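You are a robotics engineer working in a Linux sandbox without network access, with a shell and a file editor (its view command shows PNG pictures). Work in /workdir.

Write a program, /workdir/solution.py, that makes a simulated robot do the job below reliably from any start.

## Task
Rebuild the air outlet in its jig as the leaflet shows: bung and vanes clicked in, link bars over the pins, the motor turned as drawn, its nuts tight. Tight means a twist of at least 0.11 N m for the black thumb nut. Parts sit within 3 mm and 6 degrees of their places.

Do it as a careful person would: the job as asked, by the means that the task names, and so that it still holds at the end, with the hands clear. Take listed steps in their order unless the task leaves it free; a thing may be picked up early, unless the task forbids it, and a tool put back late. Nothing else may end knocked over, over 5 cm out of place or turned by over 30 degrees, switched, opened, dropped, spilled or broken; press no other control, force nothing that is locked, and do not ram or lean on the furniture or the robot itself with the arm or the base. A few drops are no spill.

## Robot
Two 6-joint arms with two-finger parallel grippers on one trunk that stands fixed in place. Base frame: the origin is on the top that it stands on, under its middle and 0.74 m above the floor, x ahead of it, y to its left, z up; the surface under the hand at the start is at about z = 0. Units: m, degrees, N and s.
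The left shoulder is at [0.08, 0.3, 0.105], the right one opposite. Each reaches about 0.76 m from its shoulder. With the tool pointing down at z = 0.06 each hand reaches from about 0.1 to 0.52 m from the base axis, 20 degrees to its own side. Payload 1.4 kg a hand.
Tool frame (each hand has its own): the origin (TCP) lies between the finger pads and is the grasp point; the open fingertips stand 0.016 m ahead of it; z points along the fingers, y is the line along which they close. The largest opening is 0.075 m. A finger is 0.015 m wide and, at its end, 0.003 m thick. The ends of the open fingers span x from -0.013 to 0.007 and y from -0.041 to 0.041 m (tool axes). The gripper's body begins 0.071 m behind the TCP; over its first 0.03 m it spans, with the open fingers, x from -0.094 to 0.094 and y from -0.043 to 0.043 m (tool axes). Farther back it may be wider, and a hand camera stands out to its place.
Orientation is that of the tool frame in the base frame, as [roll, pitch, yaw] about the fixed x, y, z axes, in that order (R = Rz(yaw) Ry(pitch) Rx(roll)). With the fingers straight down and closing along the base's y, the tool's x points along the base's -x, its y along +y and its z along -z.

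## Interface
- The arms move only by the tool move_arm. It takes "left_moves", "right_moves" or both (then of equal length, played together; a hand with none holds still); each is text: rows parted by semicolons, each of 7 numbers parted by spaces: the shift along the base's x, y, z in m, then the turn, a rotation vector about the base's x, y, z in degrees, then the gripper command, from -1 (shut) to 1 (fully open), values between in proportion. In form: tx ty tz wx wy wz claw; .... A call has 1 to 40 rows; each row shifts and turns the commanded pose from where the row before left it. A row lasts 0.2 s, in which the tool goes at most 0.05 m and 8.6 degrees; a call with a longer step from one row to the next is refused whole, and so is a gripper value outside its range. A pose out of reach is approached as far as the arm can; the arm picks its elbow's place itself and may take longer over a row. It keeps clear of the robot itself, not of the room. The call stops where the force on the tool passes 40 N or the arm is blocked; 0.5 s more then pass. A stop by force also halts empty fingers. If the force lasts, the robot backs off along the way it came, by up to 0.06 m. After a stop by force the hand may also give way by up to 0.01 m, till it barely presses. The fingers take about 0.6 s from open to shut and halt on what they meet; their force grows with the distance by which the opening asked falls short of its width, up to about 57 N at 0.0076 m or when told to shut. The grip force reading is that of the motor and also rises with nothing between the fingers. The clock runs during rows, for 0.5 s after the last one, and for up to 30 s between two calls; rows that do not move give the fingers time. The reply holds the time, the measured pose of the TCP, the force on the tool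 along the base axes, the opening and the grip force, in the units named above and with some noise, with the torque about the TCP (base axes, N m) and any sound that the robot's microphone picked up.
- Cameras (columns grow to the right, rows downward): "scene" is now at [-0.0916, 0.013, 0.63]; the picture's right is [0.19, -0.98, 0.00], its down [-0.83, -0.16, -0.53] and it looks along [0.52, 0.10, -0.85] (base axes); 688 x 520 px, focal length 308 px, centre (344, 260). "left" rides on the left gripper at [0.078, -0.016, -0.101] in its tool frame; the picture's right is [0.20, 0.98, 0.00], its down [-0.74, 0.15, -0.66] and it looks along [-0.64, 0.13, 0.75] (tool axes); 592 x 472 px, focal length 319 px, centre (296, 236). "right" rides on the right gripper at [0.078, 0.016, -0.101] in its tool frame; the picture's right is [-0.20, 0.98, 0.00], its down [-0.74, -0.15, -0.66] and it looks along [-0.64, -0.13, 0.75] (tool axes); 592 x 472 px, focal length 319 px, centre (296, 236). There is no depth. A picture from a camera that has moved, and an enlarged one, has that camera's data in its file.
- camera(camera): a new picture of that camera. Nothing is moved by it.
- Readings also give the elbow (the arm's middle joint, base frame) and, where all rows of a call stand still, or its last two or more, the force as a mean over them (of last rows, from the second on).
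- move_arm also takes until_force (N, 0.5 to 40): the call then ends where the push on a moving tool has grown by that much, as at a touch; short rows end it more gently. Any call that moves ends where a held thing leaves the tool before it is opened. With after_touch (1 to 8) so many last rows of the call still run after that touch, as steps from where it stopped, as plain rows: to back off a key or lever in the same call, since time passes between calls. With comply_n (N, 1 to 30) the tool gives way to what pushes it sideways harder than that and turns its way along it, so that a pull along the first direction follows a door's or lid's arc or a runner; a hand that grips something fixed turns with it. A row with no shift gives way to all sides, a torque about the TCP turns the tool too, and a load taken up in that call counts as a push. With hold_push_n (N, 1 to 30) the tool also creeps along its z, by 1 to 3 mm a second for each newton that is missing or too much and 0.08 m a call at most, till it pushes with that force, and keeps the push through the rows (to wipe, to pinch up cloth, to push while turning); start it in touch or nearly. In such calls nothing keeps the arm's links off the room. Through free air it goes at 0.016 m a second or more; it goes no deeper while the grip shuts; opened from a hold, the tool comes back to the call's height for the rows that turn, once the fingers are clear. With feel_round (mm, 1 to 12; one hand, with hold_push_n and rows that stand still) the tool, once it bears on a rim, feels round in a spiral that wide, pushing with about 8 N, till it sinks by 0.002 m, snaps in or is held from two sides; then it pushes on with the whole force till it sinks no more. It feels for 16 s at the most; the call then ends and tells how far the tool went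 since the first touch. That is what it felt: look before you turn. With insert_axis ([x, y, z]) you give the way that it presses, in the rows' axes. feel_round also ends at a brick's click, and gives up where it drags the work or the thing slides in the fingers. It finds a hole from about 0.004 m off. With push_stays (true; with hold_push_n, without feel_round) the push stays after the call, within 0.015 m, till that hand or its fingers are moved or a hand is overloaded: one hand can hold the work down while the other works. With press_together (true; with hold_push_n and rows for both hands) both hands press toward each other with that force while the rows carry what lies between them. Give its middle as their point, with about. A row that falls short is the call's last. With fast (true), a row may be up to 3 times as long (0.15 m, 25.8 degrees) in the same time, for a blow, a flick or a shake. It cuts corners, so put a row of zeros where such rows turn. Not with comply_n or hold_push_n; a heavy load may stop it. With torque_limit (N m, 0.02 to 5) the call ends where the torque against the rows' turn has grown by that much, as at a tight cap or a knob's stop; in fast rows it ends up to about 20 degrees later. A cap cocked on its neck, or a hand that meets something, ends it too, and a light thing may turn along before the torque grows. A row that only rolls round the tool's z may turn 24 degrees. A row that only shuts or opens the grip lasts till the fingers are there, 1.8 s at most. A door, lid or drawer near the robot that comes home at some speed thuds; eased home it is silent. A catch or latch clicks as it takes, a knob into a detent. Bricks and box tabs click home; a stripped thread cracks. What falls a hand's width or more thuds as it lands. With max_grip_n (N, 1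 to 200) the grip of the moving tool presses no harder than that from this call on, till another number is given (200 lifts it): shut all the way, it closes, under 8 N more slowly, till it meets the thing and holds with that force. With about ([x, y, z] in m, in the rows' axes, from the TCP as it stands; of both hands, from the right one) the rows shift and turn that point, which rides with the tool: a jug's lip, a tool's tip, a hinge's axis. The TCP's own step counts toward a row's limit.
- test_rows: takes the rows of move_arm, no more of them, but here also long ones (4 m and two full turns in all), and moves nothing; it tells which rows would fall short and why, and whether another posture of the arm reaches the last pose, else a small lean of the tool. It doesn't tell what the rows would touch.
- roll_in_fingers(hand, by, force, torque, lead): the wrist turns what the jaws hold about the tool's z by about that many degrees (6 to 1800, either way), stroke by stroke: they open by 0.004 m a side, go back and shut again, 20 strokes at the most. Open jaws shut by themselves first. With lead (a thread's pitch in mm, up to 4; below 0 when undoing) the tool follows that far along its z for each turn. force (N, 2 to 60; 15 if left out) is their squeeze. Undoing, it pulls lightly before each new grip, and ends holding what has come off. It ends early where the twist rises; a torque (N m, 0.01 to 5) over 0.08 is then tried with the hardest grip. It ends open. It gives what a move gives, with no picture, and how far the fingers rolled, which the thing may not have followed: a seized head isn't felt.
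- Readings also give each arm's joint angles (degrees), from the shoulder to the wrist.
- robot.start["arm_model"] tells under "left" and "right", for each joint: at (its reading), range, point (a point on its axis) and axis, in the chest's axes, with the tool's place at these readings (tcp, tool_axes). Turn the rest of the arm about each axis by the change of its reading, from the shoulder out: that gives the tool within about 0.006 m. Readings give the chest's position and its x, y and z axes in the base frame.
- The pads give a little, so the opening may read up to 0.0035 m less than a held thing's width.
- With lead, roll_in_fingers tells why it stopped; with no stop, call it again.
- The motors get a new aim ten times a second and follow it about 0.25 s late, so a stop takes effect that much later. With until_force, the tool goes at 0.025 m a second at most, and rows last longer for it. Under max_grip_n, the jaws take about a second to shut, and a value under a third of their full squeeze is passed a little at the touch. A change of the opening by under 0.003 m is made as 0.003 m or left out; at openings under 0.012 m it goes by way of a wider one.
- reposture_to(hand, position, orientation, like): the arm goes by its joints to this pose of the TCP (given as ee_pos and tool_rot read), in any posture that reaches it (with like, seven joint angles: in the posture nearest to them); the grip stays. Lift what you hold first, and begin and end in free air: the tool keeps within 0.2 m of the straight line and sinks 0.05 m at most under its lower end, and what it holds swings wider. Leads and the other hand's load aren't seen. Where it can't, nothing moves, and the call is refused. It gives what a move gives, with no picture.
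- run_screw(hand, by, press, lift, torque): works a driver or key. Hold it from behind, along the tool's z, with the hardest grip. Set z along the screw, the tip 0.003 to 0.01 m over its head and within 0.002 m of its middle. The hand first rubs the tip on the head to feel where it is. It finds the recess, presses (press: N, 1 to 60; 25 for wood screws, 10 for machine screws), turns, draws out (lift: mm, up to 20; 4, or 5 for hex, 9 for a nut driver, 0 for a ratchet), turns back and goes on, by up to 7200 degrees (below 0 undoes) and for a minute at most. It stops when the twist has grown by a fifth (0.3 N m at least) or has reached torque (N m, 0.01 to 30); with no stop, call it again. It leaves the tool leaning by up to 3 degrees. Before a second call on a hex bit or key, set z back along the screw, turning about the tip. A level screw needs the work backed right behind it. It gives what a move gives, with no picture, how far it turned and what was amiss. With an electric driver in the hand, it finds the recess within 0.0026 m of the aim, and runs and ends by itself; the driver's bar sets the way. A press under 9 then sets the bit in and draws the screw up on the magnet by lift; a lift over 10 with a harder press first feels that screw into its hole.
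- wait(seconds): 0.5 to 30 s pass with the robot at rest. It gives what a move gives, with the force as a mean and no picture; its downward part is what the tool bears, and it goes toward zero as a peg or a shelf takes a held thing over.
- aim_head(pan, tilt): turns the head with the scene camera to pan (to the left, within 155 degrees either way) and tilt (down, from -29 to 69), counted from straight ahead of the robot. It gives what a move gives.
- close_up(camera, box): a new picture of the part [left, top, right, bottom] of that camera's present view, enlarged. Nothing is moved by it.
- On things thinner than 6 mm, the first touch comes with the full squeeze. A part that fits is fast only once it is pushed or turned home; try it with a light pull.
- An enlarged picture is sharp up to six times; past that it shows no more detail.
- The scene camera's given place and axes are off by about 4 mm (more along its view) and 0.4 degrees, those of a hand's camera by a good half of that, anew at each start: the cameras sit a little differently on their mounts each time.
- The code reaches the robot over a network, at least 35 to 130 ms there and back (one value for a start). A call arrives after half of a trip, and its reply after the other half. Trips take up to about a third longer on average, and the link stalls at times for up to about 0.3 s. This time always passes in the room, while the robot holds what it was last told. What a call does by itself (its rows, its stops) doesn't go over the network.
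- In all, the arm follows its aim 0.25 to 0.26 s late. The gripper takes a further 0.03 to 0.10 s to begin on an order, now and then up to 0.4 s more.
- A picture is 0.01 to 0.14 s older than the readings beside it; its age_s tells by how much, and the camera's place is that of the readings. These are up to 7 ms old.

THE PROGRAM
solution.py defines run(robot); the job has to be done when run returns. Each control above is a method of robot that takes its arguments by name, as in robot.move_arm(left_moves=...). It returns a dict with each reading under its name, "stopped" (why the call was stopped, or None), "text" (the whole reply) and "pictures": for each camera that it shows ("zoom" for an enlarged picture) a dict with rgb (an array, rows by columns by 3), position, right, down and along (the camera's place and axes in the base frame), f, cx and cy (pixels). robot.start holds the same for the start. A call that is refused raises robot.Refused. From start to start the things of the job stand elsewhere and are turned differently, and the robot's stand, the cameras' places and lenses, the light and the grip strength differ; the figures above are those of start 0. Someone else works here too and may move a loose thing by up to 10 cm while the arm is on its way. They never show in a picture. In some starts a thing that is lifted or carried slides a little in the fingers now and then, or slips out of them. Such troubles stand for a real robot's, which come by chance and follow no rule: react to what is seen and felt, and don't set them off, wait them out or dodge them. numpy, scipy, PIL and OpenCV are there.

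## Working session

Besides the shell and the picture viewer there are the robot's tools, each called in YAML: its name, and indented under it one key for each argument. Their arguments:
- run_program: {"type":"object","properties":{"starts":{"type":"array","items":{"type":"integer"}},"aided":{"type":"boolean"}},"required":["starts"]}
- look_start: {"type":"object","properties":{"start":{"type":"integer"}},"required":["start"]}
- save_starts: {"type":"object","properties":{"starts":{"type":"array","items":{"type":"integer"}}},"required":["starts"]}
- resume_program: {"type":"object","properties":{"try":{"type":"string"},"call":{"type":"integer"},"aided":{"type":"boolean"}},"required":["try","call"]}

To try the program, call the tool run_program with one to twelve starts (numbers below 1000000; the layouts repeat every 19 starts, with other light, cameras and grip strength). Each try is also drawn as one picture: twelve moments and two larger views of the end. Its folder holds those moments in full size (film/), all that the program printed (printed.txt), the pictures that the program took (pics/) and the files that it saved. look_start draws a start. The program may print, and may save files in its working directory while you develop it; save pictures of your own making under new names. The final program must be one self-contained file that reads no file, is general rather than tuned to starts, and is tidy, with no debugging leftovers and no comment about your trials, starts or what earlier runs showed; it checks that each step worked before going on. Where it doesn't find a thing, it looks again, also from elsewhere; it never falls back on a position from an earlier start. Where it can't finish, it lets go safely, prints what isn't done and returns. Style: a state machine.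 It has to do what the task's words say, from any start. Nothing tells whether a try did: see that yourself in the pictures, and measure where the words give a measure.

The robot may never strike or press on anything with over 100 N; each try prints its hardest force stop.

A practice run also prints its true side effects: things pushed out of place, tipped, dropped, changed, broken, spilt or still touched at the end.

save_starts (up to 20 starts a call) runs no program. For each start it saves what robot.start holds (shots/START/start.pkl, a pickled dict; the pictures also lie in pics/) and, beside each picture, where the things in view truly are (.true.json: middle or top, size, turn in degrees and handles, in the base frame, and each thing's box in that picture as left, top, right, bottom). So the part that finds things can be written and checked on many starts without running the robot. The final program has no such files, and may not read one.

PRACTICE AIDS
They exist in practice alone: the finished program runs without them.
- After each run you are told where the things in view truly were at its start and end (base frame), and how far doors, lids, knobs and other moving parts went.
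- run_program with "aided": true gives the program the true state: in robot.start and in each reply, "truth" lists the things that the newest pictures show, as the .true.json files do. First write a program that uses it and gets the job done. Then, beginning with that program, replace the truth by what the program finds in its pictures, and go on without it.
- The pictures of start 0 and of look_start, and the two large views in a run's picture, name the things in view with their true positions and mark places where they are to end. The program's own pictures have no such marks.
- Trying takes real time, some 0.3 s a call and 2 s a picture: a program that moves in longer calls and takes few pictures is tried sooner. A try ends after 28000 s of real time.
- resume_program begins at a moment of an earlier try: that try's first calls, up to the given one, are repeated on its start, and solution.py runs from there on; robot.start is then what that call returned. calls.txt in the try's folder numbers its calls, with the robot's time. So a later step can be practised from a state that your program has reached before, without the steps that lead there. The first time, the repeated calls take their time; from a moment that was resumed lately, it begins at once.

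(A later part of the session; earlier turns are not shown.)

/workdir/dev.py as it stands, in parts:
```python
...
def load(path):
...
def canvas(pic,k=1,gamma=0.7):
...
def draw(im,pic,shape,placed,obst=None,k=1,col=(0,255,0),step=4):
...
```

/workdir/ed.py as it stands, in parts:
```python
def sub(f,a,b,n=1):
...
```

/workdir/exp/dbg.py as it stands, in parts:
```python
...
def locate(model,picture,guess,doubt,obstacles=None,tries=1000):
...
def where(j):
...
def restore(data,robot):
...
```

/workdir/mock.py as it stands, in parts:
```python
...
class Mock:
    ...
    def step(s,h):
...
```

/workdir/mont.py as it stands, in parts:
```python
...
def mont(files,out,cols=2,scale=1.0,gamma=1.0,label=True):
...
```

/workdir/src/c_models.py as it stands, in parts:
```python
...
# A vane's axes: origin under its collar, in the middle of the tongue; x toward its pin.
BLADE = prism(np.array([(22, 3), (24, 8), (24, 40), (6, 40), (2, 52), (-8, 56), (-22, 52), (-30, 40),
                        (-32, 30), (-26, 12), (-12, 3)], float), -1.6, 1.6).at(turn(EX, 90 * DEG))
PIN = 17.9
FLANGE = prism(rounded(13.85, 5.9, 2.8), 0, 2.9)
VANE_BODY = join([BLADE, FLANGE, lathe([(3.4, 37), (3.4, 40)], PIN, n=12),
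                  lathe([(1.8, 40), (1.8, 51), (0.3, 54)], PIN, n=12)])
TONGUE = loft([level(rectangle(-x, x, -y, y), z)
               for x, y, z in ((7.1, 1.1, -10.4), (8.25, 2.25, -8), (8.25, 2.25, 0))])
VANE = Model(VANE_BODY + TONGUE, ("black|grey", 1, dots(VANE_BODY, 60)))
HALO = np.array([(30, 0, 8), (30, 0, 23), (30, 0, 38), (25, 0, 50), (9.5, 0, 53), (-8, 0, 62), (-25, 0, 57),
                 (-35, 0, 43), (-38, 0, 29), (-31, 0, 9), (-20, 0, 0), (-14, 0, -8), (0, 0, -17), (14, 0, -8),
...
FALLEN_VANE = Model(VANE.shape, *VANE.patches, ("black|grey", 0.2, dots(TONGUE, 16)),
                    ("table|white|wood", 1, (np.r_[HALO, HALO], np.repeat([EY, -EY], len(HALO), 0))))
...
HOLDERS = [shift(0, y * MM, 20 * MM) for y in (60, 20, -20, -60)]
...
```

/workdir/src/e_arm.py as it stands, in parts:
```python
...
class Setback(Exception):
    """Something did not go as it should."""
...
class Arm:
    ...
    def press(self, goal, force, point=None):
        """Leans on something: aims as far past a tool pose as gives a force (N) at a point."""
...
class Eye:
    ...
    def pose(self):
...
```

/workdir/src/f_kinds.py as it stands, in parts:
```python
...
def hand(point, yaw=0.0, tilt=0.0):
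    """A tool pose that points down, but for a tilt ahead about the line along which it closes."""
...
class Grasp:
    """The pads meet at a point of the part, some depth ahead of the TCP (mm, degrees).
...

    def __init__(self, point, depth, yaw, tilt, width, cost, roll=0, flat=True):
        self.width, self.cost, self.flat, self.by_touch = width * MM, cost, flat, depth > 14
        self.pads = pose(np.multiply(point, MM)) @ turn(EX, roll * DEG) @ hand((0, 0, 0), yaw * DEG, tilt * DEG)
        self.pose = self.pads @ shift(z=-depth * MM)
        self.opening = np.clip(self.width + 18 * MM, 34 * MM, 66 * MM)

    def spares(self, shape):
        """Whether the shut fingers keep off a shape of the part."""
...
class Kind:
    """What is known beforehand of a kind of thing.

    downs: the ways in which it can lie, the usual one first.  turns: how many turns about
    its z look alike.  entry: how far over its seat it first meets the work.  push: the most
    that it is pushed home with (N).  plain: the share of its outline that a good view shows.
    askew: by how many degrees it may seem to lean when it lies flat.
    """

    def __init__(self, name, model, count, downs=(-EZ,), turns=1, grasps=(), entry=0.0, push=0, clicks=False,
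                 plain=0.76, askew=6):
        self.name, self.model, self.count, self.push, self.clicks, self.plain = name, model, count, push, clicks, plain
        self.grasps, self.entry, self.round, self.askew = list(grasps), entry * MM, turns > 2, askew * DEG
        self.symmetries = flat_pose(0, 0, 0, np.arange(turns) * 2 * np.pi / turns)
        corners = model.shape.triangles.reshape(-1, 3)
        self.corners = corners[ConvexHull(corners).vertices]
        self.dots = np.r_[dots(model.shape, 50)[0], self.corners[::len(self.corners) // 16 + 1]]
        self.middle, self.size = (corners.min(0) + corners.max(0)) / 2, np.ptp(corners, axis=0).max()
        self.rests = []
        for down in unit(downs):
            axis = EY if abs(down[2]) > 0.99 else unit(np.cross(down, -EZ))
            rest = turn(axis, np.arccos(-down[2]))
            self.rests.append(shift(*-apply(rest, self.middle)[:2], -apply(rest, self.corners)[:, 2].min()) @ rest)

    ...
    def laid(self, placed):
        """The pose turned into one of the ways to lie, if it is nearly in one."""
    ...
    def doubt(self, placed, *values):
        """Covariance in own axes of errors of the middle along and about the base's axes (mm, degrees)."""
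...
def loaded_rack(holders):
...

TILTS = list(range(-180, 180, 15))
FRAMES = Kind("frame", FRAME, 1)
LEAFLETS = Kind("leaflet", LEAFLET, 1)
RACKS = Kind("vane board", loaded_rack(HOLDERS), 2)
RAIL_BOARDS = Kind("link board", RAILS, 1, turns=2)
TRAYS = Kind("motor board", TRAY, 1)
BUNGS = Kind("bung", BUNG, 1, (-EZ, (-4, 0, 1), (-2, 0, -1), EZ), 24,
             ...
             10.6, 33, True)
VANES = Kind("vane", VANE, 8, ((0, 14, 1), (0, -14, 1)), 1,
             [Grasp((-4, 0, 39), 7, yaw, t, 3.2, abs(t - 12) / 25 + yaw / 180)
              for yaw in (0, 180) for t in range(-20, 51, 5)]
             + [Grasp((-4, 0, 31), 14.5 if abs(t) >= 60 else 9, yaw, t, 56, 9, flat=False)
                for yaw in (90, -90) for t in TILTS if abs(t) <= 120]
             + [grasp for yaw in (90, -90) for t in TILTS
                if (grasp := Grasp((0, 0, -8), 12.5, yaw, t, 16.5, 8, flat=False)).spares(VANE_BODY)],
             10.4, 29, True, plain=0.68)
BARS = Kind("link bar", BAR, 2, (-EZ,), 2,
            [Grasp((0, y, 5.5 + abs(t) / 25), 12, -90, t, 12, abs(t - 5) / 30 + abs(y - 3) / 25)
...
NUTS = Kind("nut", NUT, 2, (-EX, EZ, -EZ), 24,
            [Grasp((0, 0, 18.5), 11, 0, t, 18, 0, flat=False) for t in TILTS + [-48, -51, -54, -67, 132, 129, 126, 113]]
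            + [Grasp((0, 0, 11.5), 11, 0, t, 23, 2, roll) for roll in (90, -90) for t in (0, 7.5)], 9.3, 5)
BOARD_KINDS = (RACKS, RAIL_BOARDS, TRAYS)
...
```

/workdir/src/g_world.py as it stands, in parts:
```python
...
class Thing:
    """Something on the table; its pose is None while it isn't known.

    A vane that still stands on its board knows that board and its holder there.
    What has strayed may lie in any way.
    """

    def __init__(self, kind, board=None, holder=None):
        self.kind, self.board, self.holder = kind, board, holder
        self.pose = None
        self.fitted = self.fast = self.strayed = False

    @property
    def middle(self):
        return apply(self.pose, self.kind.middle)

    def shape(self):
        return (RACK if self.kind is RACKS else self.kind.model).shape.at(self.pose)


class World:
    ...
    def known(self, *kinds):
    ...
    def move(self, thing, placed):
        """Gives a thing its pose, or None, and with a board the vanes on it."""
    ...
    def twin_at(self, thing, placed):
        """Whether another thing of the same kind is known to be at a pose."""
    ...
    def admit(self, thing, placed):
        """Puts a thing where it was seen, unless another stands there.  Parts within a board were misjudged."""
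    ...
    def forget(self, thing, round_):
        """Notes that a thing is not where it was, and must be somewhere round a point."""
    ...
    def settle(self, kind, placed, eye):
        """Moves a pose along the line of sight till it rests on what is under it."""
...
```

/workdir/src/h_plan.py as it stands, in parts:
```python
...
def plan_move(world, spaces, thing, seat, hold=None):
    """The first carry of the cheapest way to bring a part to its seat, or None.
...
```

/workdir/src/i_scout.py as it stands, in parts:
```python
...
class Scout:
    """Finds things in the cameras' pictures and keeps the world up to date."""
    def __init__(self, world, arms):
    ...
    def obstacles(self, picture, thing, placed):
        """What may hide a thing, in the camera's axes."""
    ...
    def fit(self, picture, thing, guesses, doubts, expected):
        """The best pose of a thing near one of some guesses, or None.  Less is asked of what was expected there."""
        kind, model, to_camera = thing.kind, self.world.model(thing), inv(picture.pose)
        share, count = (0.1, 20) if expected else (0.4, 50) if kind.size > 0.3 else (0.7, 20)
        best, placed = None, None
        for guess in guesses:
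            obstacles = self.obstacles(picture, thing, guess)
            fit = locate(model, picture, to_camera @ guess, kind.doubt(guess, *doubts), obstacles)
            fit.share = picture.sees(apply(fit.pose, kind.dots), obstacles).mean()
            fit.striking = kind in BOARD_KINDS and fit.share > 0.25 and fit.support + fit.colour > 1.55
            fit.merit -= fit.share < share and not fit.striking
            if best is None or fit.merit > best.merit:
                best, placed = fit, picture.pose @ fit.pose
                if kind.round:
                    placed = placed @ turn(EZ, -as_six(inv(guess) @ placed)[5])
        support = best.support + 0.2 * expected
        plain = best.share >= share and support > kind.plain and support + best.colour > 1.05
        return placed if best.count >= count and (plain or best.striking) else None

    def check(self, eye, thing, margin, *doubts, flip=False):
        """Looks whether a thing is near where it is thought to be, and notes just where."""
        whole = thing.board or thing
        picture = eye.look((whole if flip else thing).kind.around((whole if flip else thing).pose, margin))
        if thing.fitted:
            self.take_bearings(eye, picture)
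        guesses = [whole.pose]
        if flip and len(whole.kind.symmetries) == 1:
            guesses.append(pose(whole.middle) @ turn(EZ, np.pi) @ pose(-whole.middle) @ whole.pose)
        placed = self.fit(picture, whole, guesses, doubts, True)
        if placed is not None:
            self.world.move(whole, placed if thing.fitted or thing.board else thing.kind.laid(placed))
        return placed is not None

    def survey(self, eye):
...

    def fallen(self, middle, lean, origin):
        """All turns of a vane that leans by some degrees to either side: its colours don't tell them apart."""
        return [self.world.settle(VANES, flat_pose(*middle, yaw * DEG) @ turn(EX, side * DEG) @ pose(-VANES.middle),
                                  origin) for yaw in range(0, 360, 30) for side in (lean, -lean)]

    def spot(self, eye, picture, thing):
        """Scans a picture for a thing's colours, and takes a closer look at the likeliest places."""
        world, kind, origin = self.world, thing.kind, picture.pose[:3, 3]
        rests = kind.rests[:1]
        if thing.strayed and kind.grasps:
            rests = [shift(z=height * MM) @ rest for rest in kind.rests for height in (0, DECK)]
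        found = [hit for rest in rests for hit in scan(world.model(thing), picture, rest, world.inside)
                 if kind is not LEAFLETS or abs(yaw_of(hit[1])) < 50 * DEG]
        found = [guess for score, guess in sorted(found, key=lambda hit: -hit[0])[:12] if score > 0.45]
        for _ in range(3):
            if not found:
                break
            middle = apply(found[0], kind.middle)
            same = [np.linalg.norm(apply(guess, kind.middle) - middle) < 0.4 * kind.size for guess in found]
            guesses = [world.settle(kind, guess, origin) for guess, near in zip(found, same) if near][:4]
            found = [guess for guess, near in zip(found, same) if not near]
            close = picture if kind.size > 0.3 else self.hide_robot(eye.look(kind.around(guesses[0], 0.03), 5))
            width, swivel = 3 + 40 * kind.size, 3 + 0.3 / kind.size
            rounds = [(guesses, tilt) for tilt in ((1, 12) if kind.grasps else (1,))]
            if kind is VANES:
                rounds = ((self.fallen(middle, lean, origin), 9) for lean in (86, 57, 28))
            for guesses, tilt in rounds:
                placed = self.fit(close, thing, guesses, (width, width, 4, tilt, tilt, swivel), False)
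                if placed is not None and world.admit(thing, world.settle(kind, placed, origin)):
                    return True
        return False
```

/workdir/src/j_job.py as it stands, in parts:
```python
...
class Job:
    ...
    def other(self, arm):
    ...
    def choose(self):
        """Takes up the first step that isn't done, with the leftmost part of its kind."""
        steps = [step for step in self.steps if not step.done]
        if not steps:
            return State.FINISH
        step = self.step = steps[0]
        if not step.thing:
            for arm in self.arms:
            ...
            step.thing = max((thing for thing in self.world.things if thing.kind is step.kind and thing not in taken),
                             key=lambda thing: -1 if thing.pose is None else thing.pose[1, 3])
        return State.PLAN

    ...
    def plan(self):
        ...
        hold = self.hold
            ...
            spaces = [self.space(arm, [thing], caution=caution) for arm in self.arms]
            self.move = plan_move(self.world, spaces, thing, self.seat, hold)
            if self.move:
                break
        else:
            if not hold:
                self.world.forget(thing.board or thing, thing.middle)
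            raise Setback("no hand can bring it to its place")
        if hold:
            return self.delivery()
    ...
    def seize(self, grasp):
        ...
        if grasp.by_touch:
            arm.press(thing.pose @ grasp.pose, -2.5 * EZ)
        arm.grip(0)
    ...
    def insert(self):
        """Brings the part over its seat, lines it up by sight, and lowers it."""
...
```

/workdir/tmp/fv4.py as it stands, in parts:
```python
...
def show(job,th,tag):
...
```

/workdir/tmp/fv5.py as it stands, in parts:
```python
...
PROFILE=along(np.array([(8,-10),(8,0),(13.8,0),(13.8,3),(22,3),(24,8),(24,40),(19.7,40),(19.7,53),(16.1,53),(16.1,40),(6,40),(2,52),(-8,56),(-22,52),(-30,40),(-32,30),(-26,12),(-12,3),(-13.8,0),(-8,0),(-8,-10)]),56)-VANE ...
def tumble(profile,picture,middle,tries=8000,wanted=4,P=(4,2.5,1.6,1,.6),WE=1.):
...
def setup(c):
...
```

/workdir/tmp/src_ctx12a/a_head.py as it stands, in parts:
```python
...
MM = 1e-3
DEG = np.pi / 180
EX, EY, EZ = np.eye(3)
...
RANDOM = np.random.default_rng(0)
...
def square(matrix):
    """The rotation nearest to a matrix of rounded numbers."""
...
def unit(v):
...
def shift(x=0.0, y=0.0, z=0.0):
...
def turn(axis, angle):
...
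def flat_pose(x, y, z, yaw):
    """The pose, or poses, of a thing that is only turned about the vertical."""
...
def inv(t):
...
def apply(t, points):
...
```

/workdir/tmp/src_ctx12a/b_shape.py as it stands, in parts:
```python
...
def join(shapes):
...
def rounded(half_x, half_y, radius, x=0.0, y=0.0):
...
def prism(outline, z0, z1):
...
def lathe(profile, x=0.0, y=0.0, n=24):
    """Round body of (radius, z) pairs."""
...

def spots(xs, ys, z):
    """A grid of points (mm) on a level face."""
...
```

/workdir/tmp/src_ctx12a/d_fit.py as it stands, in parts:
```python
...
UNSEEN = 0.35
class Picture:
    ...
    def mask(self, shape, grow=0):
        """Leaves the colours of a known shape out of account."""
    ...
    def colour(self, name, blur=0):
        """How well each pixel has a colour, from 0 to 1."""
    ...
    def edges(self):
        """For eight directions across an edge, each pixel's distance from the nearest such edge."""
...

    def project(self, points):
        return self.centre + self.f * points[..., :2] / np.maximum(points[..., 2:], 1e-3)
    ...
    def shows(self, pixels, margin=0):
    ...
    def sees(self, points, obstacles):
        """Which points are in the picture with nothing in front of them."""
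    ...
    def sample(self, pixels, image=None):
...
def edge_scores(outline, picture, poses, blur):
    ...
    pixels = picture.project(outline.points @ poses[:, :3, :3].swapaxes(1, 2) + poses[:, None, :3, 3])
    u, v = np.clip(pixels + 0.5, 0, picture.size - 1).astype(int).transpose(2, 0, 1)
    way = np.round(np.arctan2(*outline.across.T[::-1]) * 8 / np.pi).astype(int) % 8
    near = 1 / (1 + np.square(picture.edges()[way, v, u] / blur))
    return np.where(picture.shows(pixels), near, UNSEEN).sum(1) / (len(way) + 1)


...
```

```bash
cd /workdir; cat > tmp/fv6.py <<'E'
from fv5 import *
import dev
C=pickle.load(open('tmp/fvset.pkl','rb')); ims=[]
for i in (89,90,95,96,111,112,134,135):
    c=C[i]; p,w,th=setup(c); d=c['d']; mid=apply(d['guesses'][0],VANES.middle); sc=Scout(w,[])
    r=tumble(PROFILE,p,mid,wanted=6); fs=[]
    for s,T in r:
        g=T@pose(-VANES.middle); ob=sc.obstacles(p,th,g); f=locate(FALLEN_VANE,p,inv(p.pose)@g,VANES.doubt(g,4,4,6,5,5,5),ob)
        g=p.pose@f.pose; f2=locate(FALLEN_VANE,p,inv(p.pose)@g,VANES.doubt(g,4,4,6,5,5,5),ob); f2.share=p.sees(apply(f2.pose,VANES.dots),ob).mean(); f2.ob=ob
        print(i,'%.2f'%s,apply(T,(0,0,0))*1000,T[2,:3],'sup %.2f col %.2f n%d'%(f.support,f.colour,f.count),'> %.2f %.2f sh %.2f'%(f2.support,f2.colour,f2.share),apply(p.pose@f2.pose,VANES.middle)*1000); fs.append(f2)
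    f=max(fs,key=lambda f:f.merit); ims.append(draw(canvas(p),p,VANE.shape,f.pose,f.ob))
mont(ims,'tmp/m.png',4,.8)
E
cd tmp; cd ..; PYTHONPATH=tmp python3 tmp/fv6.py
```

```text
Traceback (most recent call last):
  File "/workdir/tmp/fv6.py", line 1, in <module>
    from fv5 import *
  File "/workdir/tmp/fv5.py", line 2, in <module>
    from dev import *
  File "/workdir/dev.py", line 2, in <module>
    import numpy as np, cv2
ModuleNotFoundError: No module named 'cv2'
```

View /workdir/tmp/m.png

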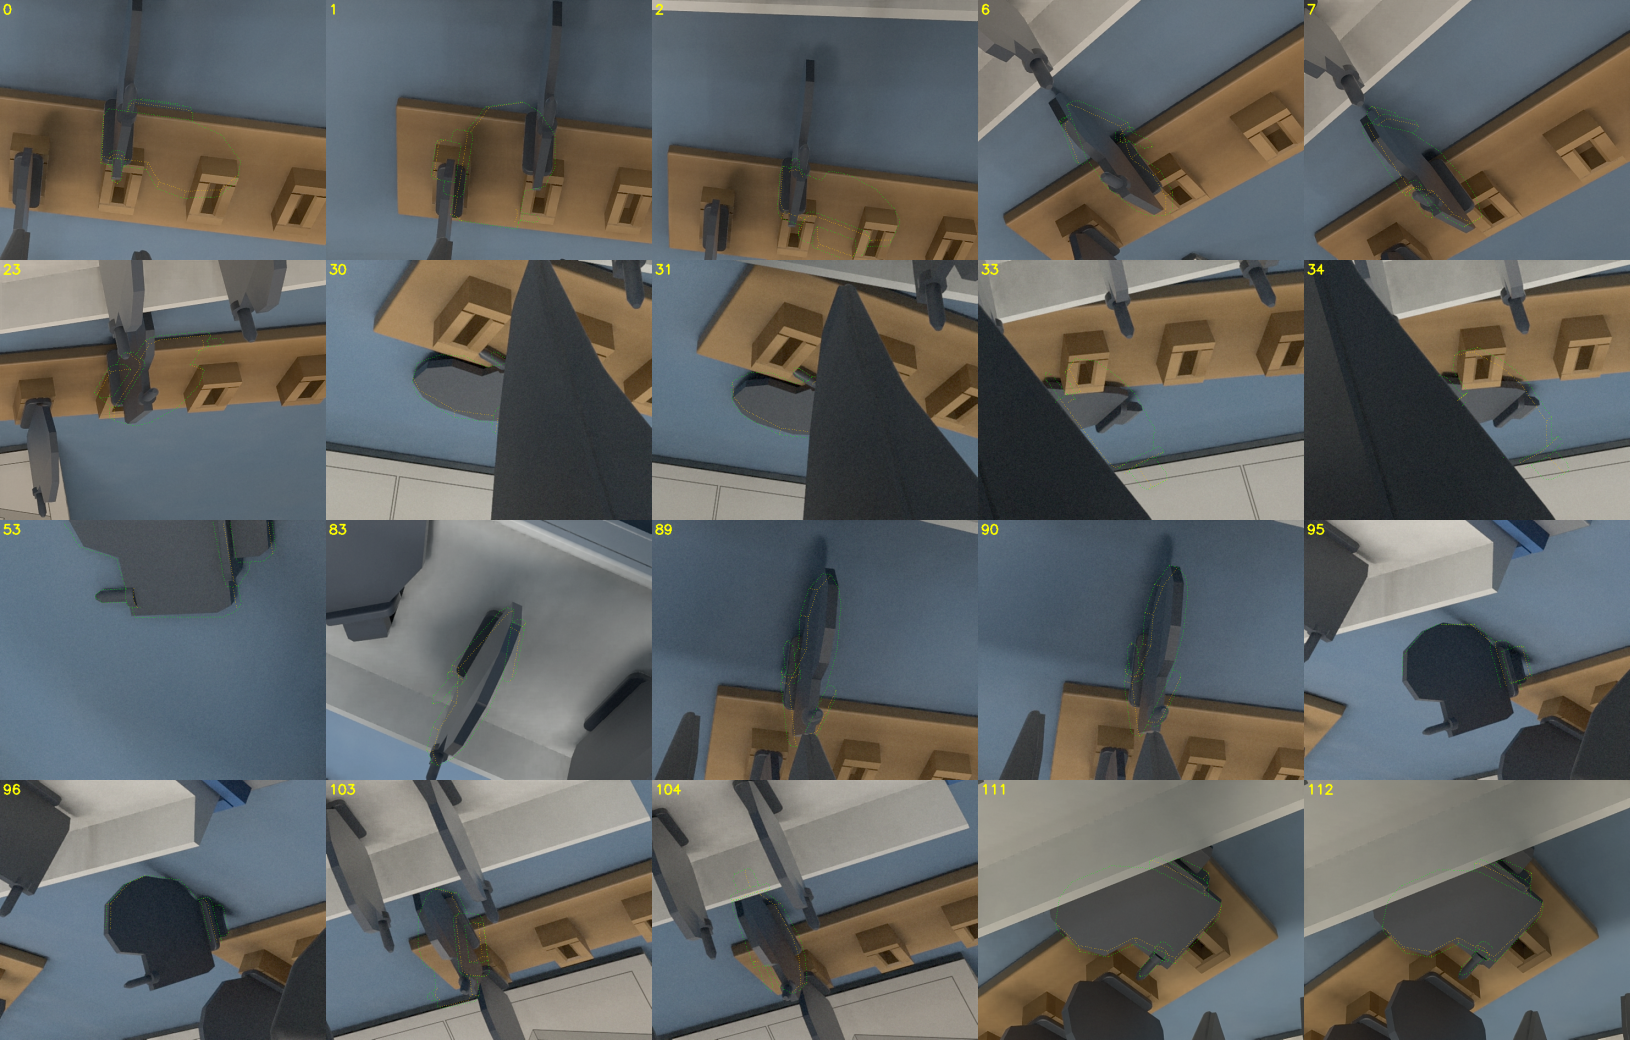

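```bash
cd /workdir; python3 tmp/fv6.py
```

```text
89 0.59 [445.1  139.28   0.  ] [0.89 0.38 0.25] sup 0.42 col 0.74 n92 > 0.43 0.74 sh 0.88 [448.92 137.67  -3.37]
89 0.58 [443.96 136.98   6.56] [-0.14  0.07 -0.99] sup 0.42 col 0.67 n83 > 0.33 0.77 sh 1.00 [438.49 134.89  -2.84]
89 0.55 [447.14 136.16   0.  ] [ 0.1  -0.06 -0.99] sup 0.40 col 0.85 n86 > 0.43 0.87 sh 0.95 [450.57 136.45  -6.78]
89 0.54 [430.73 133.9    7.04] [ 0.83  0.33 -0.45] sup 0.33 col 0.76 n79 > 0.43 0.67 sh 0.94 [437.38 135.84  13.97]
89 0.53 [441.54 137.93   2.06] [ 0.65 -0.29 -0.7 ] sup 0.37 col 0.80 n96 > 0.40 0.83 sh 0.94 [439.32 136.72   7.85]
89 0.52 [447.52 137.37   1.57] [-0.71  0.12 -0.69] sup 0.37 col 0.75 n81 > 0.37 0.74 sh 0.92 [444.27 138.76   3.21]
90 0.64 [444.48 138.85   2.32] [ 0.93  0.36 -0.06] sup 0.45 col 0.70 n102 > 0.39 0.76 sh 0.98 [441.31 137.28   8.12]
90 0.56 [444.04 137.1    0.  ] [-0.26  0.14 -0.95] sup 0.41 col 0.64 n81 > 0.44 0.67 sh 0.98 [438.78 135.85   9.57]
90 0.55 [451.1  139.38   0.  ] [-0.92 -0.38 -0.01] sup 0.45 col 0.73 n72 > 0.44 0.72 sh 0.89 [453.8  138.08  -4.11]
90 0.54 [443.8  129.69  15.5 ] [ 0.15 -0.05  0.99] sup 0.30 col 0.65 n87 > 0.46 0.74 sh 0.98 [443.1  133.01  20.58]
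90 0.52 [451.54 138.38   0.  ] [ 0.98 -0.21 -0.02] sup 0.30 col 0.78 n64 > 0.40 0.76 sh 0.81 [453.73 140.93 -11.8 ]
90 0.52 [448.35 140.9    0.02] [ 0.36 -0.37  0.85] sup 0.36 col 0.78 n85 > 0.34 0.76 sh 0.95 [448.05 136.28  -4.69]
95 0.71 [431.65 126.43  18.4 ] [0.78 0.03 0.62] sup 0.96 col 0.70 n121 > 0.95 0.69 sh 0.55 [428.32 129.22  21.13]
95 0.68 [419.45 139.45  27.6 ] [0.76 0.63 0.13] sup 0.62 col 0.68 n94 > 0.65 0.62 sh 0.55 [421.36 141.1   27.22]
95 0.51 [438.09 124.91   6.22] [-0.11 -0.98 -0.15] sup 0.31 col 0.85 n57 > 0.31 0.86 sh 0.98 [438.52 122.1    4.28]
95 0.50 [423.1  125.6   21.46] [ 0.54  0.3  -0.78] sup 0.56 col 0.63 n50 > 0.51 0.63 sh 0.55 [422.23 126.17  22.03]
95 0.50 [422.87 137.46  19.47] [-0.6   0.58 -0.56] sup 0.25 col 0.92 n48 > 0.23 0.91 sh 0.98 [423.3  138.22  18.17]
95 0.49 [419.39 134.82  18.  ] [ 0.01  1.   -0.03] sup 0.32 col 0.89 n70 > 0.37 0.88 sh 0.95 [417.6  136.45  18.68]
96 0.81 [427.35 130.92  21.33] [0.75 0.01 0.66] sup 0.93 col 0.70 n119 > 0.94 0.70 sh 0.55 [427.   130.18  21.92]
96 0.60 [432.88 119.15  15.66] [0.78 0.62 0.11] sup 0.59 col 0.66 n83 > 0.61 0.65 sh 0.53 [431.79 122.23  17.43]
96 0.53 [421.27 129.16  13.24] [-0.23 -0.59  0.77] sup 0.46 col 0.75 n68 > 0.41 0.80 sh 0.91 [419.96 131.73  15.81]
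96 0.50 [418.54 133.89  17.57] [-0.04  1.   -0.03] sup 0.34 col 0.83 n85 > 0.36 0.83 sh 1.00 [420.46 130.41  14.95]
96 0.47 [432.62 126.78  17.78] [0.66 0.67 0.34] sup 0.54 col 0.62 n88 > 0.56 0.65 sh 0.56 [431.15 125.47  17.24]
96 0.47 [448.4  100.41   1.69] [0.81 0.22 0.54] sup 0.72 col 0.72 n90 > 0.74 0.73 sh 0.52 [447.67 100.94   2.07]
111 0.75 [404.72 -70.61   1.44] [0.67 0.02 0.74] sup 0.78 col 0.81 n75 > 0.83 0.79 sh 0.33 [403.53 -73.7   -2.17]
111 0.69 [395.15 -66.69   4.74] [0.65 0.63 0.43] sup 0.60 col 0.75 n58 > 0.69 0.76 sh 0.34 [397.99 -68.27   1.24]
111 0.67 [403.22 -74.71   7.73] [-0.03  0.98 -0.21] sup 0.35 col 0.80 n49 > 0.53 0.75 sh 0.56 [395.1  -66.95   9.07]
111 0.66 [410.17 -65.7    7.4 ] [ 0.01  0.81 -0.58] sup 0.18 col 0.80 n20 > 0.16 0.80 sh 0.55 [406.79 -66.36   6.41]
111 0.64 [390.22 -62.64  25.04] [-0.26  0.96  0.1 ] sup 0.23 col 0.82 n50 > 0.38 0.75 sh 0.59 [395.46 -65.89  10.53]
111 0.63 [400.22 -71.89   1.17] [0.55 0.32 0.78] sup 0.79 col 0.80 n80 > 0.85 0.78 sh 0.34 [402.77 -73.4   -1.55]
112 0.75 [397.91 -70.37   9.03] [0.63 0.06 0.77] sup 0.52 col 0.80 n85 > 0.81 0.79 sh 0.36 [401.7  -72.67  -0.36]
112 0.73 [395.17 -68.3    7.91] [0.27 0.95 0.16] sup 0.96 col 0.75 n157 > 0.96 0.74 sh 0.69 [388.02 -66.12  14.6 ]
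112 0.69 [405.76 -68.25   3.86] [-0.11  0.95  0.28] sup 0.69 col 0.75 n29 > 1.00 0.66 sh 0.09 [399.71 -71.89  -1.24]
112 0.66 [406.26 -67.71   0.  ] [0.83 0.16 0.54] sup 0.46 col 0.83 n67 > 0.39 0.84 sh 0.28 [407.27 -73.16  -4.35]
112 0.64 [416.41 -66.74   0.  ] [-0.05  0.77 -0.63] sup 0.06 col 0.84 n12 > 0.13 0.74 sh 0.34 [414.83 -72.72   1.82]
112 0.64 [409.05 -73.75   0.  ] [-0.07  0.99 -0.09] sup 0.14 col 0.80 n3 > 0.23 0.76 sh 0.69 [409.06 -73.31  10.39]
134 0.56 [ 382.75 -103.36   38.32] [0.28 0.92 0.27] sup 0.29 col 0.63 n89 > 0.22 0.69 sh 0.97 [383.39 -97.79  32.75]
134 0.54 [381.01 -97.11  32.59] [ 0.95 -0.24  0.17] sup 0.37 col 0.79 n74 > 0.40 0.81 sh 0.91 [388.23 -91.45  26.32]
134 0.53 [399.23 -57.49  11.58] [-0.29 -0.94 -0.16] sup 0.68 col 0.74 n31 > 0.48 0.75 sh 0.34 [401.89 -60.82   8.45]
134 0.52 [410.18 -58.57   6.32] [-0.49 -0.43  0.76] sup 0.36 col 0.83 n36 > 0.20 0.84 sh 0.56 [405.96 -56.37  10.1 ]
134 0.52 [412.28 -68.02  12.4 ] [-0.03 -0.91 -0.42] sup 0.16 col 0.74 n29 > 0.16 0.77 sh 0.48 [412.14 -67.97   9.47]
134 0.51 [408.36 -56.29   8.7 ] [-0.38 -0.24 -0.89] sup 0.21 col 0.85 n45 > 0.18 0.85 sh 0.52 [405.07 -54.24   5.44]
135 0.62 [ 377.17 -107.22   46.44] [ 0.17 -0.86 -0.48] sup 0.38 col 0.70 n120 > 0.37 0.70 sh 0.97 [ 381.26 -102.23   39.83]
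135 0.60 [415.23 -59.64   4.33] [-0.83  0.13 -0.54] sup 0.45 col 0.72 n66 > 0.45 0.75 sh 0.42 [406.38 -49.58   6.81]
135 0.57 [403.86 -69.14  16.18] [0.22 0.95 0.22] sup 0.27 col 0.69 n35 > 0.30 0.71 sh 0.33 [398.75 -67.49   9.53]
135 0.56 [408.2  -59.81   8.88] [-0.47 -0.47  0.75] sup 0.35 col 0.79 n36 > 0.33 0.79 sh 0.52 [404.25 -62.71  12.48]
135 0.54 [390.24 -75.78  23.68] [-0.27 -0.7  -0.65] sup 0.29 col 0.87 n41 > 0.28 0.88 sh 0.73 [387.78 -81.46  24.77]
135 0.54 [394.54 -65.58  15.55] [-0.2  -0.39 -0.9 ] sup 0.21 col 0.86 n39 > 0.20 0.87 sh 0.62 [395.07 -63.04  13.73]
```

```bash
cd /workdir; python3 - <<'E'
from ed import sub
sub('b','''def spots(xs, ys, z):''','''def profile(outline, n):
    """Points evenly along an outline (mm) in the x-z plane, and others just ahead of them."""
    ring = np.r_[outline, outline[:1]] * MM
    length = np.r_[0, np.cumsum(np.linalg.norm(np.diff(ring, axis=0), axis=1))]
    at = (np.arange(n) + 0.5) / n * length[-1] + np.array([[0], [0.1 * MM]])
    return np.stack([np.interp(at, length, ring[:, 0]), 0 * at, np.interp(at, length, ring[:, 1])], -1)


def spots(xs, ys, z):''')
sub('c','''BLADE = prism(np.array([(22, 3), (24, 8), (24, 40), (6, 40), (2, 52), (-8, 56), (-22, 52), (-30, 40),
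                        (-32, 30), (-26, 12), (-12, 3)], float), -1.6, 1.6).at(turn(EX, 90 * DEG))
PIN = 17.9
FLANGE = prism(rounded(13.85, 5.9, 2.8), 0, 2.9)
VANE_BODY = join([BLADE, FLANGE, lathe([(3.4, 37), (3.4, 40)], PIN, n=12),
                  lathe([(1.8, 40), (1.8, 51), (0.3, 54)], PIN, n=12)])
''','''BLADE_RIM = [(22, 3), (24, 8), (24, 40), (6, 40), (2, 52), (-8, 56), (-22, 52), (-30, 40), (-32, 30), (-26, 12), (-12, 3)]
BLADE = prism(np.array(BLADE_RIM, float), -1.6, 1.6).at(turn(EX, 90 * DEG))
PIN = 17.9
KNOBS = join([prism(rounded(13.85, 5.9, 2.8), 0, 2.9), lathe([(3.4, 37), (3.4, 40)], PIN, n=12),
              lathe([(1.8, 40), (1.8, 51), (0.3, 54)], PIN, n=12)])
VANE_BODY = BLADE + KNOBS
''')
sub('c','''HALO = np.array(''','''VANE_PROFILE = profile(BLADE_RIM[:3] + [(19.7, 40), (19.7, 53), (16.1, 53), (16.1, 40)] + BLADE_RIM[3:]
                       + [(-13.8, 0), (-8, 0), (-8, -10), (8, -10), (8, 0), (13.8, 0), (13.8, 3)], 56)
HALO = np.array(''')
s=open('src/d_fit.py').read().rstrip('\n')
s+='''


def tumble(plate, picture, middle, tries=8000, kept=40, wanted=6):
    """A few poses (base axes) at which the profile of a dark plate matches, near a point and turned in any way."""
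    centre, way = plate[0].mean(0), middle - picture.pose[:3, 3]
    scale, upward = picture.f / np.linalg.norm(way), way / way[2]
    turns = Rotation.from_quat(RANDOM.standard_normal((3 * tries, 4)))
    places = middle + np.outer(RANDOM.uniform(0.003, 0.04, len(turns)) - middle[2], upward)
    places[:, :2] += RANDOM.normal(0, 0.008, (len(turns), 2))
    for width in np.array([4, 2.5, 1.6, 1, 0.6]) * MM:
        axes, seen = picture.pose[:3, :3].T @ turns.as_matrix(), apply(inv(picture.pose), places)
        pixels, ahead = (picture.project(points @ axes.swapaxes(1, 2) + seen[:, None]) for points in plate - centre)
        facing = np.sum(axes[:, :, 1] * unit(seen), 1)
        out = unit(ahead - pixels)[..., ::-1] * (-1, 1) * np.sign(facing)[:, None, None]
        dark = picture.colour("black|grey", round(0.6 * width * scale) + 1)
        inner, outer = (picture.sample(pixels + side * width * scale * out, dark)[..., 0] for side in (-1, 1))
        match = inner - outer + picture.near_edges(pixels, out, width * scale)
        scores = np.where(picture.shows(pixels), match, UNSEEN).mean(1) * np.minimum(1, 0.4 + 1.5 * abs(facing))
        order, best, quats = np.argsort(-scores)[:1500], [], turns.as_quat()
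        while len(order) and len(best) < kept:
            best.append(order[0])
            order = order[np.abs(quats[order] @ quats[order[0]]) < np.cos(12 * DEG)]
        best, noise = np.resize(best, tries), RANDOM.normal(0, width, (tries, 7)) * (np.arange(tries) >= kept)[:, None]
        turns = Rotation.from_rotvec(noise[:, :3] / 0.02) * turns[best]
        places = places[best] + 0.6 * noise[:, 3:6] + 4 * noise[:, 6:] * unit(way)
        places += np.outer(np.clip(places[:, 2], 0.002, 0.05) - places[:, 2], upward)
    return [pose(places[k], turns[k].as_matrix()) @ pose(-centre) for k in range(wanted)]
'''
open('src/d_fit.py','w').write(s)
sub('d','''    u, v = np.clip(pixels + 0.5, 0, picture.size - 1).astype(int).transpose(2, 0, 1)
    way = np.round(np.arctan2(*outline.across.T[::-1]) * 8 / np.pi).astype(int) % 8
    near = 1 / (1 + np.square(picture.edges()[way, v, u] / blur))
    return np.where(picture.shows(pixels), near, UNSEEN).sum(1) / (len(way) + 1)
''','''    near = picture.near_edges(pixels, outline.across, blur)
    return np.where(picture.shows(pixels), near, UNSEEN).sum(1) / (len(outline.points) + 1)
''')
sub('d','''    def project(self, points):''','''    def near_edges(self, pixels, across, blur):
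        """How near pixels lie to edges that run across given directions, from 0 to 1."""
        u, v = np.clip(pixels + 0.5, 0, self.size - 1).astype(int).transpose(2, 0, 1)
        way = np.round(np.arctan2(across[..., 1], across[..., 0]) * 8 / np.pi).astype(int) % 8
        return 1 / (1 + np.square(self.edges()[way, v, u] / blur))

    def project(self, points):''')
# scout
s=open('src/i_scout.py').read()
a=s.index('    def fallen(self'); b=s.index('    def spot(self')
open('src/i_scout.py','w').write(s[:a]+s[b:])
sub('i','''            rounds = [(guesses, tilt) for tilt in ((1, 12) if kind.grasps else (1,))]
            if kind is VANES:
                rounds = ((self.fallen(middle, lean, origin), 9) for lean in (86, 57, 28))
            for guesses, tilt in rounds:
                placed = self.fit(close, thing, guesses, (width, width, 4, tilt, tilt, swivel), False)
''','''            rounds = [(width, width, 4, tilt, tilt, swivel) for tilt in ((1, 12) if kind.grasps else (1,))]
            if kind is VANES:
                close.mask(join(other.shape() for other in world.known(VANES, NUTS)).at(inv(close.pose)), MM)
                guesses, rounds = tumble(VANE_PROFILE, close, middle), [(4, 4, 6, 5, 5, 5)]
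            for doubts in rounds:
                placed = self.fit(close, thing, guesses, doubts, False)
''')
sub('i','''            fit.striking = kind in BOARD_KINDS and fit.share > 0.25 and fit.support + fit.colour > 1.55
            fit.merit -= fit.share < share and not fit.striking
''','''            fit.striking = fit.share > kind.glimpse and fit.support + fit.colour > 1.55
            fit.merit -= fit.share < share and not fit.striking
''')
sub('i','''        if placed is not None:
            self.world.move(whole, placed if thing.fitted or thing.board else thing.kind.laid(placed))
        return placed is not None
''','''        if placed is None or self.world.twin_at(whole, placed):
            return False
        self.world.move(whole, placed if thing.fitted or thing.board else thing.kind.laid(placed))
        return True
''')
sub('f','''    askew: by how many degrees it may seem to lean when it lies flat.
    """''','''    askew: by how many degrees it may seem to lean when it lies flat.  glimpse: the share of
    it that has to be in view if the match is a striking one.
    """''')
sub('f','''plain=0.76, askew=6):
        self.name, self.model, self.count, self.push, self.clicks, self.plain = name, model, count, push, clicks, plain
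        self.grasps, self.entry, self.round, self.askew = list(grasps), entry * MM, turns > 2, askew * DEG
''','''plain=0.76, askew=6, glimpse=1.0):
        self.name, self.model, self.count, self.push, self.clicks = name, model, count, push, clicks
        self.plain, self.askew, self.glimpse = plain, askew * DEG, glimpse
        self.grasps, self.entry, self.round = list(grasps), entry * MM, turns > 2
''')
sub('f','loaded_rack(HOLDERS), 2)','loaded_rack(HOLDERS), 2, glimpse=0.25)')
sub('f','RAILS, 1, turns=2)','RAILS, 1, turns=2, glimpse=0.25)')
sub('f','TRAY, 1)','TRAY, 1, glimpse=0.25)')
sub('f','''    def __init__(self, point, depth, yaw, tilt, width, cost, roll=0, flat=True):
        self.width, self.cost, self.flat, self.by_touch = width * MM, cost, flat, depth > 14
        self.pads = pose(np.multiply(point, MM)) @ turn(EX, roll * DEG) @ hand((0, 0, 0), yaw * DEG, tilt * DEG)
        self.pose = self.pads @ shift(z=-depth * MM)
        self.opening = np.clip(self.width + 18 * MM, 34 * MM, 66 * MM)
''','''    def __init__(self, point, depth, yaw, tilt, width, cost, turned=0 * EX, flat=True, opening=None):
        self.width, self.cost, self.flat, self.by_touch = width * MM, cost, flat, depth > 14
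        self.pads = pose(np.multiply(point, MM)) @ turn(turned, DEG) @ hand((0, 0, 0), yaw * DEG, tilt * DEG)
        self.pose = self.pads @ shift(z=-depth * MM)
        self.opening = (opening or np.clip(width + 18, 34, 66)) * MM
''')
sub('f','23, 2, roll) for roll','23, 2, roll * EX) for roll')
sub('f','''VANES = Kind("vane", VANE, 8, ((0, 14, 1), (0, -14, 1)), 1,
             [Grasp((-4, 0, 39), 7, yaw, t, 3.2, abs(t - 12) / 25 + yaw / 180)
              for yaw in (0, 180) for t in range(-20, 51, 5)]
             + [Grasp((-4, 0, 31), 14.5 if abs(t) >= 60 else 9, yaw, t, 56, 9, flat=False)
                for yaw in (90, -90) for t in TILTS if abs(t) <= 120]
             + [grasp for yaw in (90, -90) for t in TILTS
                if (grasp := Grasp((0, 0, -8), 12.5, yaw, t, 16.5, 8, flat=False)).spares(VANE_BODY)],
             10.4, 29, True, plain=0.68)
''','''VANES = Kind("vane", VANE, 8, ((0, 14, 1), (0, -14, 1)), 1,
             [Grasp((-4, 0, 39), 7, yaw, t, 3.2, abs(t - 12) / 25 + yaw / 180)
              for yaw in (0, 180) for t in range(-20, 51, 5)] + list(fallen_vane_grasps()),
             10.4, 29, True, plain=0.68, glimpse=0.5)
''')
sub('f','''TILTS = list(range(-180, 180, 15))
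''','''def fallen_vane_grasps():
    """A fallen vane is taken across its blade, by its tongue, or by its faces from whichever side is up."""
    for t in TILTS:
        for yaw in (90, -90):
            if abs(t) <= 120:
                yield Grasp((-4, 0, 31), 17 if abs(t) >= 60 else 9, yaw, t, 56, 9, flat=False)
            if 60 <= abs(t) <= 120:
                yield Grasp((-12.4, 0, 31.1), 17, yaw, t, 49.7, 12, -68 * EY, flat=False, opening=62)
            if (grasp := Grasp((0, 0, -8), 12.5, yaw, t, 16.5, 8, flat=False)).spares(VANE_BODY):
                yield grasp
        for side in (1, -1):
            point = -5 - 16 * side * np.sin(t * DEG), 0, 28 + 16 * np.cos(t * DEG)
            if (grasp := Grasp(point, 7, 90 - 90 * side, t, 3.2, 6, opening=20)).spares(KNOBS + TONGUE):
                yield grasp


TILTS = list(range(-180, 180, 15))
''')
sub('j',"arm.press(thing.pose @ grasp.pose, -2.5 * EZ)","arm.press(thing.pose @ grasp.pose, -5 * EZ)")
sub('j','''            self.move = plan_move(self.world, spaces, thing, self.seat, hold)
            if self.move:
                break
        else:
            if not hold:
                self.world.forget(thing.board or thing, thing.middle)
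            raise Setback("no hand can bring it to its place")
''','''            if move := plan_move(self.world, spaces, thing, self.seat, hold):
                self.move = move
                break
        else:
            if thing.strayed and not (hold or thing.put_off):
                thing.put_off, self.step.thing = True, None
            elif not hold:
                self.world.forget(thing.board or thing, thing.middle)
            raise Setback("no hand can bring it to its place")
''')
sub('j','''        """Takes up the first step that isn't done, with the leftmost part of its kind."""''','''        """Takes up the first step that isn't done, with the leftmost part of its kind that isn't put off."""''')
sub('j','''                             key=lambda thing: -1 if thing.pose is None else thing.pose[1, 3])''','''                             key=lambda thing: (not thing.put_off, -1 if thing.pose is None else thing.pose[1, 3]))''')
sub('g','self.fitted = self.fast = self.strayed = False','self.fitted = self.fast = self.strayed = self.put_off = False')
sub('g','''    What has strayed may lie in any way.
''','''    What has strayed may lie in any way; if it is hemmed in, it is put off till its like are gone.
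''')
E
grep -n "FLANGE" src/*.py; python3 - <<'E'
from dev import *
for g in VANES.grasps[30:]:
    print('w%.0f'%(g.width*1000),np.round(g.pose[:3,2],2),np.round(g.pose[:3,1],2),np.round(g.pads[:3,3]*1000)) if g.width<.004 or 0.045<g.width<.05 else 0
print(len(VANES.grasps))
E
python3 tmp/fv4.py | grep -v "^  "
```

```text
w50 [-0.46 -0.87  0.19] [-0.37  0.   -0.93] [-12.   0.  31.]
w50 [-0.46  0.87  0.19] [0.37 0.   0.93] [-12.   0.  31.]
w3 [ 0.87 -0.    0.5 ] [-0. -1.  0.] [-19.   0.  20.]
w50 [-0.24 -0.97  0.1 ] [-0.37  0.   -0.93] [-12.   0.  31.]
w50 [-0.24  0.97  0.1 ] [0.37 0.   0.93] [-12.   0.  31.]
w3 [ 0.97 -0.    0.26] [-0. -1.  0.] [-20.   0.  24.]
w50 [ 0. -1. -0.] [-0.37  0.   -0.93] [-12.   0.  31.]
w50 [ 0.  1. -0.] [0.37 0.   0.93] [-12.   0.  31.]
w3 [-1.  0. -0.] [0. 1. 0.] [11.  0. 28.]
w3 [ 1. -0. -0.] [-0. -1.  0.] [-21.   0.  28.]
w50 [ 0.24 -0.97 -0.1 ] [-0.37  0.   -0.93] [-12.   0.  31.]
w50 [ 0.24  0.97 -0.1 ] [0.37 0.   0.93] [-12.   0.  31.]
w3 [ 0.97 -0.   -0.26] [-0. -1.  0.] [-20.   0.  32.]
w50 [ 0.46 -0.87 -0.19] [-0.37  0.   -0.93] [-12.   0.  31.]
w50 [ 0.46  0.87 -0.19] [0.37 0.   0.93] [-12.   0.  31.]
w3 [ 0.87 -0.   -0.5 ] [-0. -1.  0.] [-19.   0.  36.]
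w3 [ 0.71 -0.   -0.71] [-0. -1.  0.] [-16.   0.  39.]
w3 [ 0.5  -0.   -0.87] [-0. -1.  0.] [-13.   0.  42.]
w3 [ 0.26 -0.   -0.97] [-0. -1.  0.] [-9.  0. 43.]
w3 [ 0.  0. -1.] [0. 1. 0.] [-5.  0. 44.]
w3 [ 0.  0. -1.] [-0. -1.  0.] [-5.  0. 44.]
w3 [ 0.26  0.   -0.97] [0. 1. 0.] [-9.  0. 43.]
w3 [-0.26  0.   -0.97] [-0. -1.  0.] [-1.  0. 43.]
w3 [ 0.5   0.   -0.87] [0. 1. 0.] [-13.   0.  42.]
w3 [-0.5   0.   -0.87] [-0. -1.  0.] [ 3.  0. 42.]
w3 [ 0.71  0.   -0.71] [0. 1. 0.] [-16.   0.  39.]
w50 [ 0.46  0.87 -0.19] [-0.37  0.   -0.93] [-12.   0.  31.]
w50 [ 0.46 -0.87 -0.19] [0.37 0.   0.93] [-12.   0.  31.]
w3 [ 0.87  0.   -0.5 ] [0. 1. 0.] [-19.   0.  36.]
w50 [ 0.24  0.97 -0.1 ] [-0.37  0.   -0.93] [-12.   0.  31.]
w50 [ 0.24 -0.97 -0.1 ] [0.37 0.   0.93] [-12.   0.  31.]
w3 [ 0.97  0.   -0.26] [0. 1. 0.] [-20.   0.  32.]
w50 [0. 1. 0.] [-0.37  0.   -0.93] [-12.   0.  31.]
w50 [ 0. -1.  0.] [0.37 0.   0.93] [-12.   0.  31.]
w3 [ 1.  0. -0.] [0. 1. 0.] [-21.   0.  28.]
w50 [-0.24  0.97  0.1 ] [-0.37  0.   -0.93] [-12.   0.  31.]
w50 [-0.24 -0.97  0.1 ] [0.37 0.   0.93] [-12.   0.  31.]
w3 [0.97 0.   0.26] [0. 1. 0.] [-20.   0.  24.]
w50 [-0.46  0.87  0.19] [-0.37  0.   -0.93] [-12.   0.  31.]
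w50 [-0.46 -0.87  0.19] [0.37 0.   0.93] [-12.   0.  31.]
w3 [0.87 0.   0.5 ] [0. 1. 0.] [-19.   0.  20.]
w3 [-0.87  0.    0.5 ] [-0. -1.  0.] [ 9.  0. 20.]
w3 [0.71 0.   0.71] [0. 1. 0.] [-16.   0.  17.]
129
034_start0 [428.29 210.82  19.54] [ 0.69 -0.71  0.13]
034_start0 none 0.4s
034_start1 [435.31  17.55   7.18] [ 0.2  -0.98 -0.  ]
034_start1 c 0.4 left w49 lean 20>29 relay cost 22.0 [141.7   72.09   6.18] 4.3s 
034_start11 [ 446.44 -176.66    6.89] [-0.12 -0.99 -0.05]
034_start11 c 1 right w49 lean 11>17 relay cost 21.0 [114.84  82.3    6.18] 3.2s 
```

```bash
cd /workdir; cat > tmp/fv7.py <<'E'
import sys; sys.path.insert(0,'tmp')
from fv4 import *
from fv5 import setup
C=pickle.load(open('tmp/fvset.pkl','rb'))
for i in (22,29,93,95,111,112):
    c=C[i]; p,w,th=setup(c); d=c['d']; mid=apply(d['guesses'][0],VANES.middle); t0=time.time()
    T=Scout(w,[]).fit(p,th,tumble(VANE_PROFILE,p,mid),(4,4,6,5,5,5),False)
    if T is None: print(i,'no'); continue
    snaps=sorted(glob.glob('runs/%s/snap*.z'%c['run'])); job=restore([x for x in snaps if int(x[-6:-2])<=d['call']][-1]); th=job.step.thing
    for a in job.arms: a.hold=None; a.mishaps=[]
    th.strayed=True; th.board=None; th.pose=None; S=job.world.settle(VANES,T,p.pose[:3,3]); ok=job.world.admit(th,S); th.pose=S
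    print(i,c['run'],ok,apply(T,VANES.middle)*1000,th.middle*1000,th.pose[2,:3],'%.1f'%(time.time()-t0)); show(job,th,'   ')
    if i==93: keep=job,th,S
job,th,S=keep
for s in range(0,360,30):
    T=flat_pose(*apply(S,VANES.middle)[:2],0,0)@shift(-.015,.05)@turn(EY,s*DEG)@pose(-VANES.middle); T[2,3]-=apply(T,VANES.corners)[:,2].min(); th.pose=T; show(job,th,'spin %d'%s)
E
python3 tmp/fv7.py
```

```text
22 034_start0 True [433.58 207.86  17.33] [427.52 205.61  24.4 ] [ 0.95 -0.01  0.31] 1.6
    none 0.4s
29 034_start0 True [426.31 202.26  23.03] [425.54 199.33  24.32] [ 0.95 -0.    0.32] 1.8
    none 0.4s
93 034_start8 True [426.36 132.14  22.89] [425.5  132.71  23.88] [ 0.76 -0.    0.65] 2.1
    none 0.5s
95 no
111 no
112 no
spin 0 c 1 left w3 lean 10>10 final cost 0.1 [316.5   86.66  21.  ] 0.1s 
spin 30 c 1 left w3 lean 0>30 final cost 1.8 [316.5   86.66  21.  ] 0.1s 
spin 60 c 1 left w3 lean 0>60 final cost 9.1 [316.5   86.66  21.  ] 3.3s 
spin 90 none 14.3s
spin 120 none 14.4s
spin 150 c 1 right w16 lean 52>75 meet cost 9.2 [233.34 -15.1  158.6 ] 3.3s taker lean 61
spin 180 c 1 left w16 lean 60>60 meet cost 8.9 [224.    19.75 158.6 ] 3.3s taker lean 63
spin 210 none 0.4s
spin 240 none 7.2s
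spin 270 none 15.5s
spin 300 none 0.4s
spin 330 c 1 left w3 lean 25>5 final cost 1.8 [316.5   86.66  21.  ] 0.1s 
```

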